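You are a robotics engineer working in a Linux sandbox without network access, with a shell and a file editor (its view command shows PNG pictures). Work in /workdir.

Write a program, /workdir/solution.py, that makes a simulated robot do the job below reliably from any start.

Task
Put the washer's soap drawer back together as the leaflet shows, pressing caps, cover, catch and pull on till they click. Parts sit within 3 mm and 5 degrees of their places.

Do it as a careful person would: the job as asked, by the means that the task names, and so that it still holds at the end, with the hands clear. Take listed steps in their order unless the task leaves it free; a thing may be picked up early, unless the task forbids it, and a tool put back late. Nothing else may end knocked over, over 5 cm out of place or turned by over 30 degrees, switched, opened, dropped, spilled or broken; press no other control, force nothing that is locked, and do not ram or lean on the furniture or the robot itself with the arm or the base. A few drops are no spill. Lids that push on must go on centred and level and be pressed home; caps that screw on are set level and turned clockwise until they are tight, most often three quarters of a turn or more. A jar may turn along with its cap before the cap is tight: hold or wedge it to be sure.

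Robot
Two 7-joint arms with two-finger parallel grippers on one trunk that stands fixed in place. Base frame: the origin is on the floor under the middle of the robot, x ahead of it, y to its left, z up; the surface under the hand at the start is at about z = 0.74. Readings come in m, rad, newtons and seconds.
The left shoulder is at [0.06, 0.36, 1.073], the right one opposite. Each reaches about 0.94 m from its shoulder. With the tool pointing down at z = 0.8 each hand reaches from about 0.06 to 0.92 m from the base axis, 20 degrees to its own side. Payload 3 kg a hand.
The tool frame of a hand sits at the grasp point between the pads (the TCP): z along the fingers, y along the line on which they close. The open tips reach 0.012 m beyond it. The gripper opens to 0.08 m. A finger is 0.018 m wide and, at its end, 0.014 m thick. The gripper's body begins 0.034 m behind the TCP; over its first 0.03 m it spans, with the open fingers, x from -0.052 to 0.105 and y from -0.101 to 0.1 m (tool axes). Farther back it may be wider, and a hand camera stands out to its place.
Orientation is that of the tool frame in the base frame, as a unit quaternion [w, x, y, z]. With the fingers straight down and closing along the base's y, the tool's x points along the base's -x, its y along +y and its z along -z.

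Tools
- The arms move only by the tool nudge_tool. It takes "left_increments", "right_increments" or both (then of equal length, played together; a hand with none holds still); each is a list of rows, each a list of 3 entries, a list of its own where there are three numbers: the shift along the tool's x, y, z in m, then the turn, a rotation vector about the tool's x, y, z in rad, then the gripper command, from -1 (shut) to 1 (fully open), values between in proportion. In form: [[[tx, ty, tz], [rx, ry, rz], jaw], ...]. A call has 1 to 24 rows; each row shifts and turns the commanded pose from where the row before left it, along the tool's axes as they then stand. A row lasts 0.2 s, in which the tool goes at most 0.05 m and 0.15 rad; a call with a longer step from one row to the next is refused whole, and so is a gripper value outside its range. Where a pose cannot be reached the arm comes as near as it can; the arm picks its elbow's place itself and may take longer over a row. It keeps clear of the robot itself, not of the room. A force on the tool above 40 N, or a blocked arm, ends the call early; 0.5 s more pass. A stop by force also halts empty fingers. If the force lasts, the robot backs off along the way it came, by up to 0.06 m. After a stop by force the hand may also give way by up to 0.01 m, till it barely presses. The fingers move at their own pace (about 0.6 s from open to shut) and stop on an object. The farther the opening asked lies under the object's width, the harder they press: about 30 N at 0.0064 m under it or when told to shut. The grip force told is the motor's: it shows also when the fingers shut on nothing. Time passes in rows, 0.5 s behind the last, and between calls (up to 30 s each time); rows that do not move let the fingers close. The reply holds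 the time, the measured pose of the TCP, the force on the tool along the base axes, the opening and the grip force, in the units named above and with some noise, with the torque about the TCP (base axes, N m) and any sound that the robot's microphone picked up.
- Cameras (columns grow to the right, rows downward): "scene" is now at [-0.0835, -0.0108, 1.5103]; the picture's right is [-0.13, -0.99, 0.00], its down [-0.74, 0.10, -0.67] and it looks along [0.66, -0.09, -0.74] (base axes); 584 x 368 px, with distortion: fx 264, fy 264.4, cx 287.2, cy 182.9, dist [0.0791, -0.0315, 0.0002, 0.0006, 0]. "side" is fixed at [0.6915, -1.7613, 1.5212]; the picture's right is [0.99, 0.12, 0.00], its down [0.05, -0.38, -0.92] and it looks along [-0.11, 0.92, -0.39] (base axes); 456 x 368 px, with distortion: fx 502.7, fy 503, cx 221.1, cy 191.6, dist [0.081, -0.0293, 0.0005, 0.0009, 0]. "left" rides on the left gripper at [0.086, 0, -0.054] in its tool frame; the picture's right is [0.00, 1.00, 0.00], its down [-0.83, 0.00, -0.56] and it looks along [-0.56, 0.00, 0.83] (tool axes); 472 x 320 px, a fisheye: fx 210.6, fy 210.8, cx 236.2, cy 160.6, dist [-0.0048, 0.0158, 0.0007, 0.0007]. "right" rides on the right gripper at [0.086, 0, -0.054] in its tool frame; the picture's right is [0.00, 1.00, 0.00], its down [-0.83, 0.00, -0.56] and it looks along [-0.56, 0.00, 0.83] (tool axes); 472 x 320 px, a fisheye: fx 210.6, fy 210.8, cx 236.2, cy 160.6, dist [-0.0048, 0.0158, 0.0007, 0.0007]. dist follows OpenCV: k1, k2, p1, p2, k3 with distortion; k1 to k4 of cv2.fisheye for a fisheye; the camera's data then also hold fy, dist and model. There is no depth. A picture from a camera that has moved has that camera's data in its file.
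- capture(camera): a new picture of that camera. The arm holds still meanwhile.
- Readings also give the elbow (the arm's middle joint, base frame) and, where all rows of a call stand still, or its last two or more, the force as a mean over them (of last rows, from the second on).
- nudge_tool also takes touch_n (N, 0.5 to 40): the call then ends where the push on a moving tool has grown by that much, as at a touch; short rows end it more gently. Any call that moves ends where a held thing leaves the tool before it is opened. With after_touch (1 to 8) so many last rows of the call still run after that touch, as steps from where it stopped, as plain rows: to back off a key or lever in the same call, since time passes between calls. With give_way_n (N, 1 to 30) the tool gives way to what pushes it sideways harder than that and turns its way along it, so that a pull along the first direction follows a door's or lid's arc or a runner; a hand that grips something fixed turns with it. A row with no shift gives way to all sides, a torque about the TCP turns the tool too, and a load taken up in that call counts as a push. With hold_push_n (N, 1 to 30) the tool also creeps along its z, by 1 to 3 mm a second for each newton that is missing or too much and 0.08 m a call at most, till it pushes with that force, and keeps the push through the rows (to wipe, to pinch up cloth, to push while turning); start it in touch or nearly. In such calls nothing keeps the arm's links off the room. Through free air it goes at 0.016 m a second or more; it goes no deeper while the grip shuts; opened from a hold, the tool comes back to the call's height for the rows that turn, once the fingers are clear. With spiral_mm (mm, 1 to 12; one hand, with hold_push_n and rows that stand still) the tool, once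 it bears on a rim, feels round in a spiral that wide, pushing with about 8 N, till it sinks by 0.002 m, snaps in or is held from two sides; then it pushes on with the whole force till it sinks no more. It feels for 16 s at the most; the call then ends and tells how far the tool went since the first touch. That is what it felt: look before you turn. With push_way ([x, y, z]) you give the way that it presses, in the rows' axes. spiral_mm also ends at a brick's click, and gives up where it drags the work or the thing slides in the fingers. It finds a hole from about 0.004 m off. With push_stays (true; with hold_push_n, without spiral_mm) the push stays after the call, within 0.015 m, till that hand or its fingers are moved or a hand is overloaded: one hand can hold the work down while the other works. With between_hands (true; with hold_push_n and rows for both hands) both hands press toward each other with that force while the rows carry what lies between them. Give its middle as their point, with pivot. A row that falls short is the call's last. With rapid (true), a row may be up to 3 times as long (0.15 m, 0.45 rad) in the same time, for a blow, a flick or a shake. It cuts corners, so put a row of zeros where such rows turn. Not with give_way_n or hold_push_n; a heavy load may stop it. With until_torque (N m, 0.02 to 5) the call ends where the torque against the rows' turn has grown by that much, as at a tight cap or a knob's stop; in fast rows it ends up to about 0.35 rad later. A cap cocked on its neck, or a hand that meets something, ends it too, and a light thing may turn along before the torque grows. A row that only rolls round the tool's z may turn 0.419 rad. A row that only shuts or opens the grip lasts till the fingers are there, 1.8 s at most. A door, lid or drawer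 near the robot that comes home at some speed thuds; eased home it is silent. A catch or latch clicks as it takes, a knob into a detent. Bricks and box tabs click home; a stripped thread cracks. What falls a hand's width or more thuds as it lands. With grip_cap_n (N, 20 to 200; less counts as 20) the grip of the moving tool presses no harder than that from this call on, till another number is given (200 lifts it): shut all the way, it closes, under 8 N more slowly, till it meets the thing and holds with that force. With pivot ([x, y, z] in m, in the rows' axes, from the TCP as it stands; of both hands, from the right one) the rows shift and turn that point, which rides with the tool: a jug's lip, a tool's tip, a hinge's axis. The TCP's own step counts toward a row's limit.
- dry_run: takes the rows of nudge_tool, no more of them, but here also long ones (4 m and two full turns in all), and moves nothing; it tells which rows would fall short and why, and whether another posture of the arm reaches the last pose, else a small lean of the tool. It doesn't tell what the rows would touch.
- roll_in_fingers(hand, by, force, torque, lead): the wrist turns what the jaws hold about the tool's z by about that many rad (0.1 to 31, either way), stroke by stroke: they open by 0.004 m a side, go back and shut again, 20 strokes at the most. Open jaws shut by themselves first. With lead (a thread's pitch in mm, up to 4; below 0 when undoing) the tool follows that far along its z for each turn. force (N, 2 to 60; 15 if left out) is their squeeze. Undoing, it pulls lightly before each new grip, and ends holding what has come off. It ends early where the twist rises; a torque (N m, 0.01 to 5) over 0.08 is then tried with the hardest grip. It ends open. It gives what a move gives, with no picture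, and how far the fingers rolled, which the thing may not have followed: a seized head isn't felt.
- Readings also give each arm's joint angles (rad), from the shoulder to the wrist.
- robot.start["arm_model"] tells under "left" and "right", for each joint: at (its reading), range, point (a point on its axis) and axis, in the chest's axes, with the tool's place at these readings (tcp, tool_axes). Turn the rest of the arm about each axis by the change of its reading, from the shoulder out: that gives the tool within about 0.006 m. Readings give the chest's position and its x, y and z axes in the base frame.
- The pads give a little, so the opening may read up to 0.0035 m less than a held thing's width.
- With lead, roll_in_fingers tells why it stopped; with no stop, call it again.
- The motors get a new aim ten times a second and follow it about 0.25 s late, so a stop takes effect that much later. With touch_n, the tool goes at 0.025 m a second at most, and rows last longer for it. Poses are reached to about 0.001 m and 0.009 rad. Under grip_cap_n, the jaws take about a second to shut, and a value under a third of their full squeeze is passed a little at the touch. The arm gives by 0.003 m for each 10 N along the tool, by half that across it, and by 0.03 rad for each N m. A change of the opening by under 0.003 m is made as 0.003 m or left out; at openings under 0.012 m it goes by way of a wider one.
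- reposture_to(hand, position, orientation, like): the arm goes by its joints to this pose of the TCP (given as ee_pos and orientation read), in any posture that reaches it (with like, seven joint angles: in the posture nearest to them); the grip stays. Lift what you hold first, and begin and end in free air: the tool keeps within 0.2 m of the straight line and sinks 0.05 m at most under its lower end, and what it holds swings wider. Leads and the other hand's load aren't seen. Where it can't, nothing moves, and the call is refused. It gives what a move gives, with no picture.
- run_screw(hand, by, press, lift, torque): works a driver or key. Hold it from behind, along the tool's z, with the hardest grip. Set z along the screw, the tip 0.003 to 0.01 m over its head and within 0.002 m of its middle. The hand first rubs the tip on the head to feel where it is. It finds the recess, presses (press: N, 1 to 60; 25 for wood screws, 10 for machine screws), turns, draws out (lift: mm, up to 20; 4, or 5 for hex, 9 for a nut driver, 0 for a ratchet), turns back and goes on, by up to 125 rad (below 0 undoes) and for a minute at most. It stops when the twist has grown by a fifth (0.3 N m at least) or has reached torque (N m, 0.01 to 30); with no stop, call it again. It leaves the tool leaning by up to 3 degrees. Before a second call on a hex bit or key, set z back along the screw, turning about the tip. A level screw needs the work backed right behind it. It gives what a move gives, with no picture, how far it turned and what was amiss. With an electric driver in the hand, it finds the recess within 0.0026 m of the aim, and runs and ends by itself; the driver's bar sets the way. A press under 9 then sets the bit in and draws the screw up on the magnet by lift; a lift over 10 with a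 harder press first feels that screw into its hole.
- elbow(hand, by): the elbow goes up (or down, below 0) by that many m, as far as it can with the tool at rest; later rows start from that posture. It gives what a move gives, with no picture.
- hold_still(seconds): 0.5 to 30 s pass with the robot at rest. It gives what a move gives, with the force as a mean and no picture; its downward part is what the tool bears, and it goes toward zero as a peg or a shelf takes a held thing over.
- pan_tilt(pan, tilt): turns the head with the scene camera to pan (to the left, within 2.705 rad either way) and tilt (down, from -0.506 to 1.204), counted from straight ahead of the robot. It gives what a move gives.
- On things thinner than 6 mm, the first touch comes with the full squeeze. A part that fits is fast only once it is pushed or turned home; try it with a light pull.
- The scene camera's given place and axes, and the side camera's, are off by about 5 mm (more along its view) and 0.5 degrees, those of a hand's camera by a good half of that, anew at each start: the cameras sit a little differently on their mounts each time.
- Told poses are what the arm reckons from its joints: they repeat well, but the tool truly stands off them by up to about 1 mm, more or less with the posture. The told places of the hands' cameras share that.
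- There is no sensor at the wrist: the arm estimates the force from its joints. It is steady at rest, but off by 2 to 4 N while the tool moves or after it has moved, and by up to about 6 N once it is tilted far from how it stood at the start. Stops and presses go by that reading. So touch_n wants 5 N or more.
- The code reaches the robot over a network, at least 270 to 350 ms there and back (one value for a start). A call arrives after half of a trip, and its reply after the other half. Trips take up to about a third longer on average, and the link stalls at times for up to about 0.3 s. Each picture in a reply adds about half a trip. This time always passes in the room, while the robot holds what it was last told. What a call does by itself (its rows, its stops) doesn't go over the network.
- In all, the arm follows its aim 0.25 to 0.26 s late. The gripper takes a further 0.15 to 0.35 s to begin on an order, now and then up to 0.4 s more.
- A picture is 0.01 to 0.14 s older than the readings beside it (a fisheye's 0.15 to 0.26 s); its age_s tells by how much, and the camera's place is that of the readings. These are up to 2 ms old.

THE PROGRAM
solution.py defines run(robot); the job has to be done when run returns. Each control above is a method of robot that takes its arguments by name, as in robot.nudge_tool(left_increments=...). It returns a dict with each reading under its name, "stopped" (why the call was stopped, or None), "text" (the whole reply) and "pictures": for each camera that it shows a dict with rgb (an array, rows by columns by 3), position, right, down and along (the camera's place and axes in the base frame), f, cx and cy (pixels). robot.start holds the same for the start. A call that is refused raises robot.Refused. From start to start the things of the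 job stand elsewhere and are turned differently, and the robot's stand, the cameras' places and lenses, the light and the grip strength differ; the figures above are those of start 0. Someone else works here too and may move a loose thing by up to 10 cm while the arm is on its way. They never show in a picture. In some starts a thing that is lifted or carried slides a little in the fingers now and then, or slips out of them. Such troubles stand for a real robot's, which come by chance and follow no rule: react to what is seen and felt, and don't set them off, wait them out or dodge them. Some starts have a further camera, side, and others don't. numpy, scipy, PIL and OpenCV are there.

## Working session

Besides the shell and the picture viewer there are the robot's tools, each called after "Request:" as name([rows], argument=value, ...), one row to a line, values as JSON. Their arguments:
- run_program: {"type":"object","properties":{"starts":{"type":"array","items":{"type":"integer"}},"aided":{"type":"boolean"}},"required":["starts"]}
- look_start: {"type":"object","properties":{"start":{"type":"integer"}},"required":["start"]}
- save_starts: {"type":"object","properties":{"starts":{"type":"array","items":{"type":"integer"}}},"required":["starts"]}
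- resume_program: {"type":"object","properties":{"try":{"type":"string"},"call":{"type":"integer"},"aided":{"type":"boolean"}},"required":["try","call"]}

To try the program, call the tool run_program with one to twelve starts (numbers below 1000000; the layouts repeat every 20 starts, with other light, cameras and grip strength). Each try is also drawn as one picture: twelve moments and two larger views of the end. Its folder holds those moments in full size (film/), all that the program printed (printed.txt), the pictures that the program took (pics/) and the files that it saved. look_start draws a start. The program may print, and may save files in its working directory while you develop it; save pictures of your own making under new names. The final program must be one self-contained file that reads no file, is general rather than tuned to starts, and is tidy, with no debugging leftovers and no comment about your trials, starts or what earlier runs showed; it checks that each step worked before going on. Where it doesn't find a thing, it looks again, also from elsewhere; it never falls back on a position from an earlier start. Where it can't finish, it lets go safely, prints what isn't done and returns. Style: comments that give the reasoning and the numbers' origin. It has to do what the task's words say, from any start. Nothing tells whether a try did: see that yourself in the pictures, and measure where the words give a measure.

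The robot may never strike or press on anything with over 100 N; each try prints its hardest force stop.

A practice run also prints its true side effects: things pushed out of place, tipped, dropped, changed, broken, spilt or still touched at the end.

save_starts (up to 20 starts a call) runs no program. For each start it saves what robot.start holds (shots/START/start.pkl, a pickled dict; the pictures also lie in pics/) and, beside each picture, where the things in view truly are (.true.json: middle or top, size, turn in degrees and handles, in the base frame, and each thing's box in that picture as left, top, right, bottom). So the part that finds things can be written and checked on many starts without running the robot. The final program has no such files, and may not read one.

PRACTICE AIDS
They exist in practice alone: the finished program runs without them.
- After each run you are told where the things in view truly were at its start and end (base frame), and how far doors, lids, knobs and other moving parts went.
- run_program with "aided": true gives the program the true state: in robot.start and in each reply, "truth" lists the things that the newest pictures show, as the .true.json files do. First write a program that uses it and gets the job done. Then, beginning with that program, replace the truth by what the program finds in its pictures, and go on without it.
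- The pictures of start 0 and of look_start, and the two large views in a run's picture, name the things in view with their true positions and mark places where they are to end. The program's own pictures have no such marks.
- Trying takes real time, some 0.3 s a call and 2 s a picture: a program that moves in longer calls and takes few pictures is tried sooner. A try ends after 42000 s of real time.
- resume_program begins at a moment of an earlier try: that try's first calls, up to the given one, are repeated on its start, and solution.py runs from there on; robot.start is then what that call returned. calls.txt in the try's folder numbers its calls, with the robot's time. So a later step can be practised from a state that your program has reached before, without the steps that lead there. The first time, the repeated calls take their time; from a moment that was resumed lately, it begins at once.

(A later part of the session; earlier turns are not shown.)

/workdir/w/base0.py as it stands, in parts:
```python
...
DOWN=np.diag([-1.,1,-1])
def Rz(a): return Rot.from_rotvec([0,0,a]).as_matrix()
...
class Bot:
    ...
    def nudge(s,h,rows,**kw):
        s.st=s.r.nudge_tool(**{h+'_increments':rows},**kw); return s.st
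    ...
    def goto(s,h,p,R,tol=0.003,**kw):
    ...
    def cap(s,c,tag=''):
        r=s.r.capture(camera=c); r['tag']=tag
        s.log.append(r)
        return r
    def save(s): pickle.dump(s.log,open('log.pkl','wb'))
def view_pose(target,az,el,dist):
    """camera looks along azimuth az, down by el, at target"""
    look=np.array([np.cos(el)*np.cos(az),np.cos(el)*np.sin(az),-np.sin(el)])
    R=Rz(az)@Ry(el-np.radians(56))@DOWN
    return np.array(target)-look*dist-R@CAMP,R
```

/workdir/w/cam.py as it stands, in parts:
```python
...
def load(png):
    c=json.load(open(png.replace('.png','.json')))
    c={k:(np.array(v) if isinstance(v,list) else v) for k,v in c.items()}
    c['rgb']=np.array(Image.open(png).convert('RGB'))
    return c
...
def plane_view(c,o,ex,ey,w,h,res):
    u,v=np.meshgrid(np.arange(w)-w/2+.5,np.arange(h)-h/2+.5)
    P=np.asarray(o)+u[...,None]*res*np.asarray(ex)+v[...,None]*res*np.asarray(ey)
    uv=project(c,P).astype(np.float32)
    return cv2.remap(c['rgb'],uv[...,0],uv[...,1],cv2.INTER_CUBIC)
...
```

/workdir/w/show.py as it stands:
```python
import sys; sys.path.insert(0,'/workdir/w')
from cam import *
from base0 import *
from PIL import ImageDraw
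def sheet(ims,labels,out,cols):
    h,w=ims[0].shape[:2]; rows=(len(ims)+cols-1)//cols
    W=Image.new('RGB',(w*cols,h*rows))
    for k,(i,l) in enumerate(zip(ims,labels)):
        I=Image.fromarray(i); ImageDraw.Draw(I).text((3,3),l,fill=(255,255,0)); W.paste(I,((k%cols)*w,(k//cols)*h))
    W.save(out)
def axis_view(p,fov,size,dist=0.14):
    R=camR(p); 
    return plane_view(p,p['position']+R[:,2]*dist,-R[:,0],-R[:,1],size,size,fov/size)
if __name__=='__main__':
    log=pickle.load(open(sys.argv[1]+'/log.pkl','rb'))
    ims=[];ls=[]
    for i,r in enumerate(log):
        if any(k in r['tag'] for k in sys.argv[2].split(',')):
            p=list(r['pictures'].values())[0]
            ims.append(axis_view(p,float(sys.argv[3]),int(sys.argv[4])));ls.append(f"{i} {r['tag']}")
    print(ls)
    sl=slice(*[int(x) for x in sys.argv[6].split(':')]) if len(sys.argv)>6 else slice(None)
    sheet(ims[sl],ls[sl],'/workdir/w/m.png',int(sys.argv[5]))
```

```bash
cd /workdir; cat > w/tr.py <<'EOF'
import json,glob,pickle
def things(s):
    th={}
    for f in sorted(glob.glob(f'/workdir/shots/{s}/pics/*.true.json')):
        for t in json.load(open(f))['things']: th[(t['name'],tuple(t['centre']))]=t
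    return [t for k,t in sorted(th.items())]
EOF
python3 -c "
import sys;sys.path.insert(0,'w')
from tr import *
for s in (0,20,2,22,42,9,29,49,69,11,31,14,34):
    d=pickle.load(open(f'shots/{s}/start.pkl','rb'))
    print(s,[(t['name'].split()[-1],t['centre'][:2],t['yaw']) for t in things(s) if any(k in t['name'] for k in ('body','long','cap','leaf'))],d['left_ee_pos'],d['pictures']['scene']['position'])
"; grep -n -B3 -A3 "STOP" runs/005_start12/printed.txt | cut -c1-200; tail -22 runs/005_start12/calls.txt | tr '\n' ';'
```

```text
0 [('divider', [0.697, 0.268], -153.0), ('cap', [0.677, 0.095], -158.0), ('cap', [0.763, -0.245], 9.0), ('body', [0.556, -0.08], -121.0)] [0.4067, 0.0558, 1.0506] [-0.0835 -0.0108  1.5103]
20 [('leaflet', [0.939, -0.039], -84.0), ('divider', [0.697, 0.268], -153.0), ('cap', [0.677, 0.095], -158.0), ('cap', [0.763, -0.245], 9.0), ('body', [0.556, -0.08], -121.0)] [0.5869, 0.1078, 1.0127] [-0.083  -0.0064  1.5103]
2 [('divider', [0.476, 0.298], 105.0), ('cap', [0.77, 0.124], -174.0), ('cap', [0.901, 0.159], 127.0), ('body', [0.488, -0.101], -118.0)] [0.5062, 0.1326, 1.0238] [-1.3043 -2.2693  1.6698]
22 [('divider', [0.476, 0.298], 105.0), ('cap', [0.77, 0.124], -174.0), ('cap', [0.901, 0.159], 127.0), ('body', [0.488, -0.101], -118.0)] [0.4801, 0.0703, 1.0069] [-0.0852 -0.005   1.5069]
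42 [('divider', [0.476, 0.298], 105.0), ('cap', [0.77, 0.124], -174.0), ('cap', [0.901, 0.159], 127.0), ('body', [0.488, -0.101], -118.0)] [0.5212, 0.1025, 1.0809] [ 0.6674 -1.3775  1.4635]
9 [('divider', [0.888, 0.142], -97.0), ('cap', [0.73, -0.361], -73.0), ('cap', [0.767, 0.004], 163.0), ('body', [0.593, -0.13], 69.0)] [0.4157, 0.5825, 1.0043] [-0.0864 -0.0305  1.5136]
29 [('divider', [0.888, 0.142], -97.0), ('cap', [0.73, -0.361], -73.0), ('cap', [0.767, 0.004], 163.0), ('body', [0.593, -0.13], 69.0)] [0.4156, 0.5833, 1.0439] [ 0.0197 -1.8297  1.6186]
49 [('divider', [0.888, 0.142], -97.0), ('cap', [0.73, -0.361], -73.0), ('cap', [0.767, 0.004], 163.0), ('body', [0.593, -0.13], 69.0)] [0.656, 0.1174, 1.0066] [-0.0825 -0.016   1.5131]
69 [('divider', [0.888, 0.142], -97.0), ('cap', [0.73, -0.361], -73.0), ('cap', [0.767, 0.004], 163.0), ('body', [0.593, -0.13], 69.0)] [0.5374, 0.1492, 1.0689] [-0.0806 -0.0099  1.5149]
11 [('divider', [0.777, 0.266], 58.0), ('cap', [0.722, 0.112], 0.0), ('cap', [0.737, 0.045], -48.0), ('body', [0.589, -0.01], -70.0)] [0.5647, 0.1773, 1.055] [ 0.1659 -1.5118  1.591 ]
31 [('divider', [0.777, 0.266], 58.0), ('cap', [0.722, 0.112], 0.0), ('cap', [0.737, 0.045], -48.0), ('body', [0.589, -0.01], -70.0)] [0.565, 0.2415, 1.031] [ 0.7969 -1.044   1.5862]
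14 [('leaflet', [0.912, -0.045], -81.0), ('divider', [0.669, 0.38], 89.0), ('cap', [0.703, -0.029], 99.0), ('cap', [0.865, 0.286], -162.0), ('body', [0.573, -0.036], 71.0)] [0.5684, 0.1337, 1.0408] [-0.0807 -0.0027  1.5137]
34 [('divider', [0.669, 0.38], 89.0), ('cap', [0.703, -0.029], 99.0), ('cap', [0.865, 0.286], -162.0), ('body', [0.573, -0.036], 71.0)] [0.4811, 0.0674, 1.0267] [ 0.6693 -1.2376  2.0309]
1-refused it found no way there; nothing moved
2:STOP stopped in row 4 (right hand): the force on the tool passed its limit at 109 N (the readings are from after the stop); the commanded pose is now the measured one
3:STOP stopped in row 4 (right hand): the force on the tool passed its limit at 106 N (the readings are from after the stop); the commanded pose is now the measured one
189 257.0 s dry_run;190 259.3 s nudge_tool;191 260.6 s nudge_tool;192 260.9 s capture;193 262.5 s nudge_tool;194 262.8 s dry_run;195 265.3 s nudge_tool;196 267.1 s nudge_tool;197 268.7 s nudge_tool;198 269.0 s dry_run;199 272.0 s nudge_tool;200 273.8 s nudge_tool;201 275.5 s nudge_tool;202 275.9 s dry_run;203 283.5 s nudge_tool;204 285.1 s nudge_tool;205 285.4 s capture;206 287.2 s nudge_tool;207 287.6 s dry_run;208 290.8 s nudge_tool;209 292.4 s nudge_tool;210 292.7 s capture;
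```

```bash
cd /workdir; cat w/base0.py - > solution.py <<'EOF'
def run(robot):
    b=Bot(robot)
    D=np.radians
    b.goto('left',np.array([0.45,0.45,1.05]),DOWN)
    b.goto('right',np.array([0.5,-0.4,1.05]),DOWN)
    T=np.array([0.52,0.08,0.95])
    b.goto('left',T,DOWN)
    for yaw,jaw,d in ((0,1,0.26),(-90,1,0.22),(-90,-1,0.22),(0,-1,0.26),(90,-1,0.26),(90,-0.5,0.26)):
        b.goto('right',*view_pose(T+[0,0,0.03],D(90),D(3),0.33),tol=0.01)
        b.jaw['left']=jaw
        b.goto('left',T,Rz(D(yaw))@DOWN); b.nudge('left',[[[0,0,0],[0,0,0],jaw]]*2)
        b.goto('right',*view_pose(T+[0,0,0.03],D(90),D(3),d),tol=0.01)
        b.cap('right',f'hand {yaw} {jaw}'); b.cap('left',f'own {yaw} {jaw}')
        print(b.st['left_opening'])
    b.save()
EOF
```

```text
(no output)
```

Request:
run_program(starts=[12])

```text
start 12: the program ran to its end; ended at 57 s after 36 calls; force stops 0; side effects: none; picture: runs/007_start12/film.png
truly, at the start (base frame, m): white dispenser body middle [0.549, -0.052, 0.766], turned 13.0 degrees; long grey divider middle [0.741, -0.071, 0.763], turned 86.0 degrees; short green divider middle [0.657, 0.313, 0.772], turned -1.0 degrees; orange liquid gate middle [0.654, 0.193, 0.776], turned -1.0 degrees; light blue softener insert middle [0.54, -0.194, 0.761], turned 180.0 degrees; white front panel middle [0.521, -0.479, 0.775], turned 136.0 degrees; purple siphon cap middle [0.762, 0.106, 0.749], turned -76.0 degrees; purple siphon cap middle [0.498, -0.262, 0.749], turned -29.0 degrees; light blue softener cover middle [0.633, -0.335, 0.753], turned -165.0 degrees; red release catch middle [0.695, -0.249, 0.751], turned 143.0 degrees; silver drawer pull middle [0.46, -0.345, 0.75], turned 35.0 degrees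; wooden drying rack middle [0.69, 0.252, 0.751], turned -91.0 degrees
truly, at the end (base frame, m): white dispenser body middle [0.549, -0.052, 0.766], turned 13.0 degrees; long grey divider middle [0.741, -0.071, 0.763], turned 86.0 degrees; short green divider middle [0.657, 0.313, 0.772], turned -1.0 degrees; orange liquid gate middle [0.654, 0.193, 0.776], turned -1.0 degrees; light blue softener insert middle [0.54, -0.194, 0.761], turned 180.0 degrees; white front panel middle [0.521, -0.479, 0.775], turned 136.0 degrees; purple siphon cap middle [0.762, 0.106, 0.749], turned -76.0 degrees; purple siphon cap middle [0.498, -0.262, 0.749], turned -29.0 degrees; light blue softener cover middle [0.633, -0.335, 0.753], turned -165.0 degrees; red release catch middle [0.695, -0.249, 0.751], turned 143.0 degrees; silver drawer pull middle [0.46, -0.345, 0.75], turned 35.0 degrees; wooden drying rack middle [0.69, 0.252, 0.751], turned -91.0 degrees; leaflet middle [0.937, -0.01, 0.873], turned -94.0 degrees
0.0799
0.0799
0.0
0.0
0.0
0.02
```

```bash
cd /workdir; cat > w/hv.py <<'EOF'
from show import *
log=pickle.load(open('runs/006_start12/log.pkl','rb'))
ims=[];ls=[]
for r in log:
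    if r['tag'].startswith('hand'):
        p=r['pictures']['right']; T=np.array(r['left_ee_pos'])
        res=0.0004
        im=plane_view(p,T+[0,0,0.08],[1,0,0],[0,0,-1],620,620,res)
        for k in range(-12,13):
            x=int(310+k*0.01/res); im[::4,x]=(255,0,0) if k%5==0 else (0,255,255)
            y=int(310+k*0.01/res); im[y,::4]=(255,0,0) if (k-8)%5==0 else (0,255,255)
        ims.append(im); ls.append(r['tag'])
sheet(ims,ls,'w/m.png',3)
EOF
PYTHONPATH=w python3 w/hv.py
```

```text
Traceback (most recent call last):
  File "/workdir/w/hv.py", line 1, in <module>
    from show import *
  File "/workdir/w/show.py", line 2, in <module>
    from cam import *
  File "/workdir/w/cam.py", line 1, in <module>
    import numpy as np, cv2, json
ModuleNotFoundError: No module named 'cv2'
```

View /workdir/w/m.png

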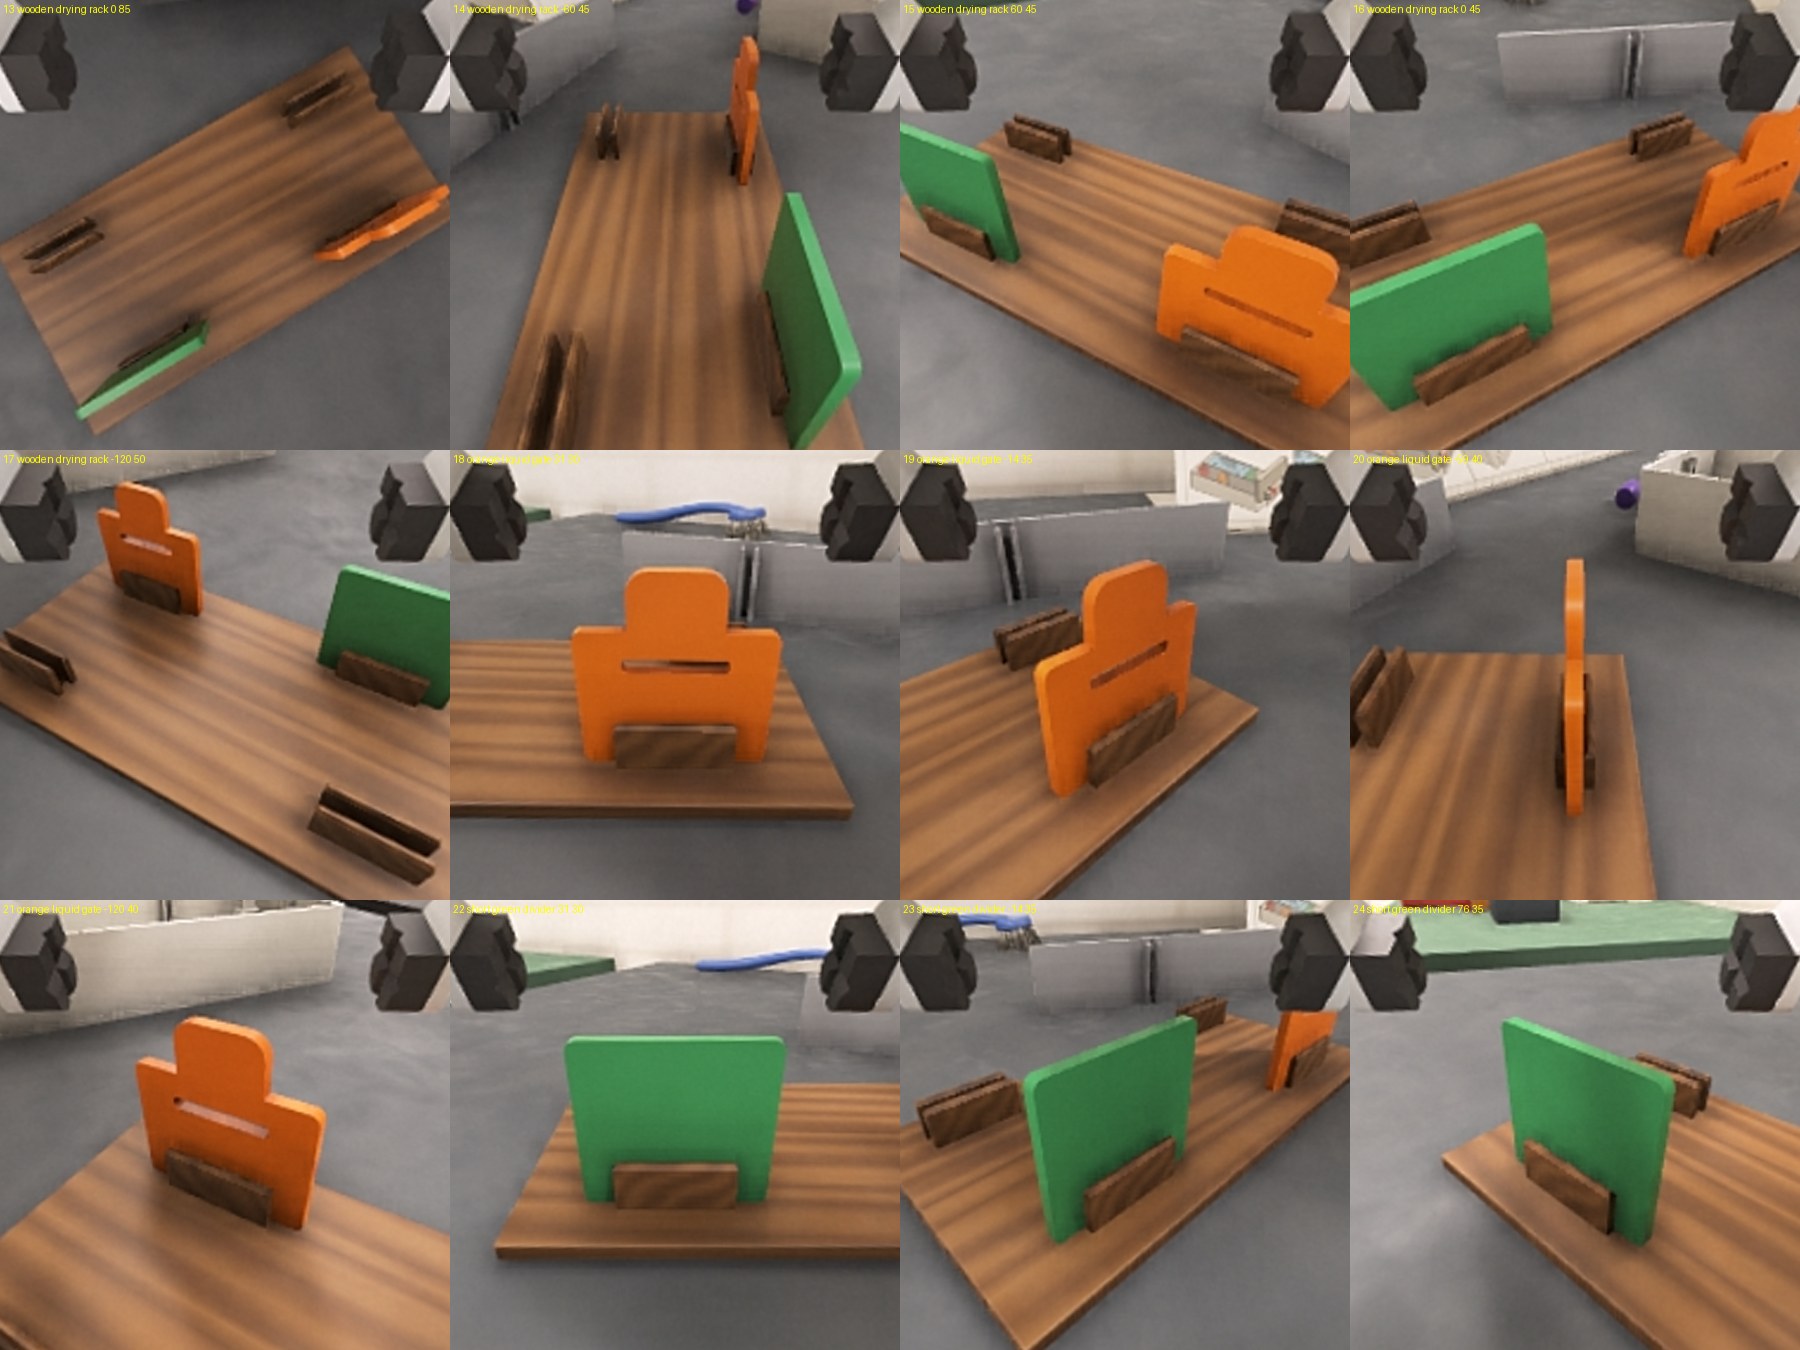

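```bash
cd /workdir; sed -i 's/006_start12/007_start12/' w/hv.py; python3 w/hv.py
```

```text
Traceback (most recent call last):
  File "/workdir/w/hv.py", line 6, in <module>
    p=r['pictures']['right']; T=np.array(r['left_ee_pos'])
                                         ~^^^^^^^^^^^^^^^
KeyError: 'left_ee_pos'
```

View /workdir/w/m.png

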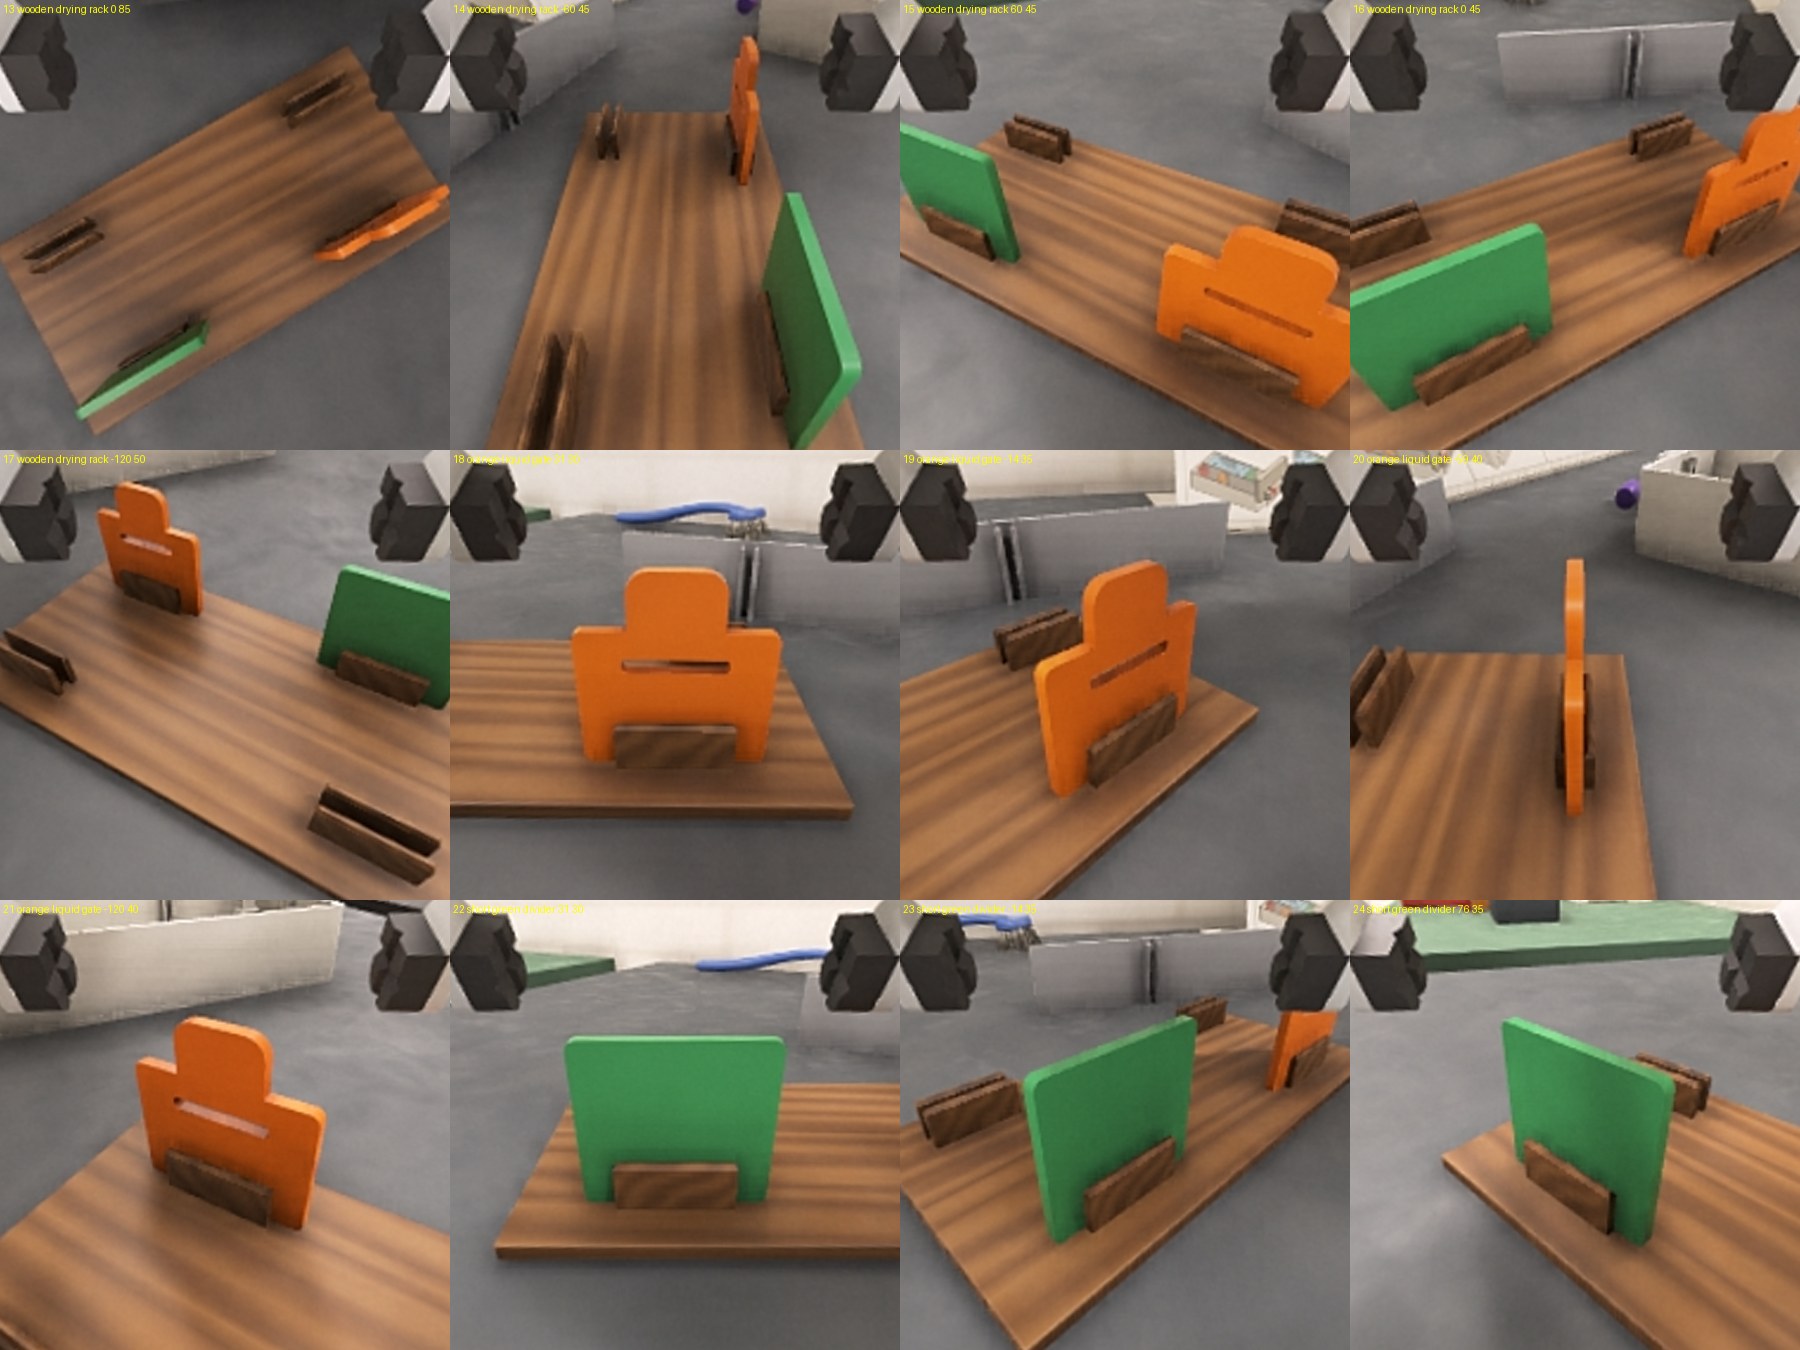

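```bash
cd /workdir; sed -i "s/T=np.array(r\['left_ee_pos'\])/T=np.array([0.52,0.08,0.95])/" w/hv.py; rm w/m.png; python3 w/hv.py && echo ok; python3 -c "
import pickle; r=pickle.load(open('runs/007_start12/log.pkl','rb'))[0]; print({k:v for k,v in r.items() if k!='pictures'})"
```

```text
ok
{'stopped': None, 'text': 'taken', 'taken': '', 'tag': 'hand 0 1'}
```

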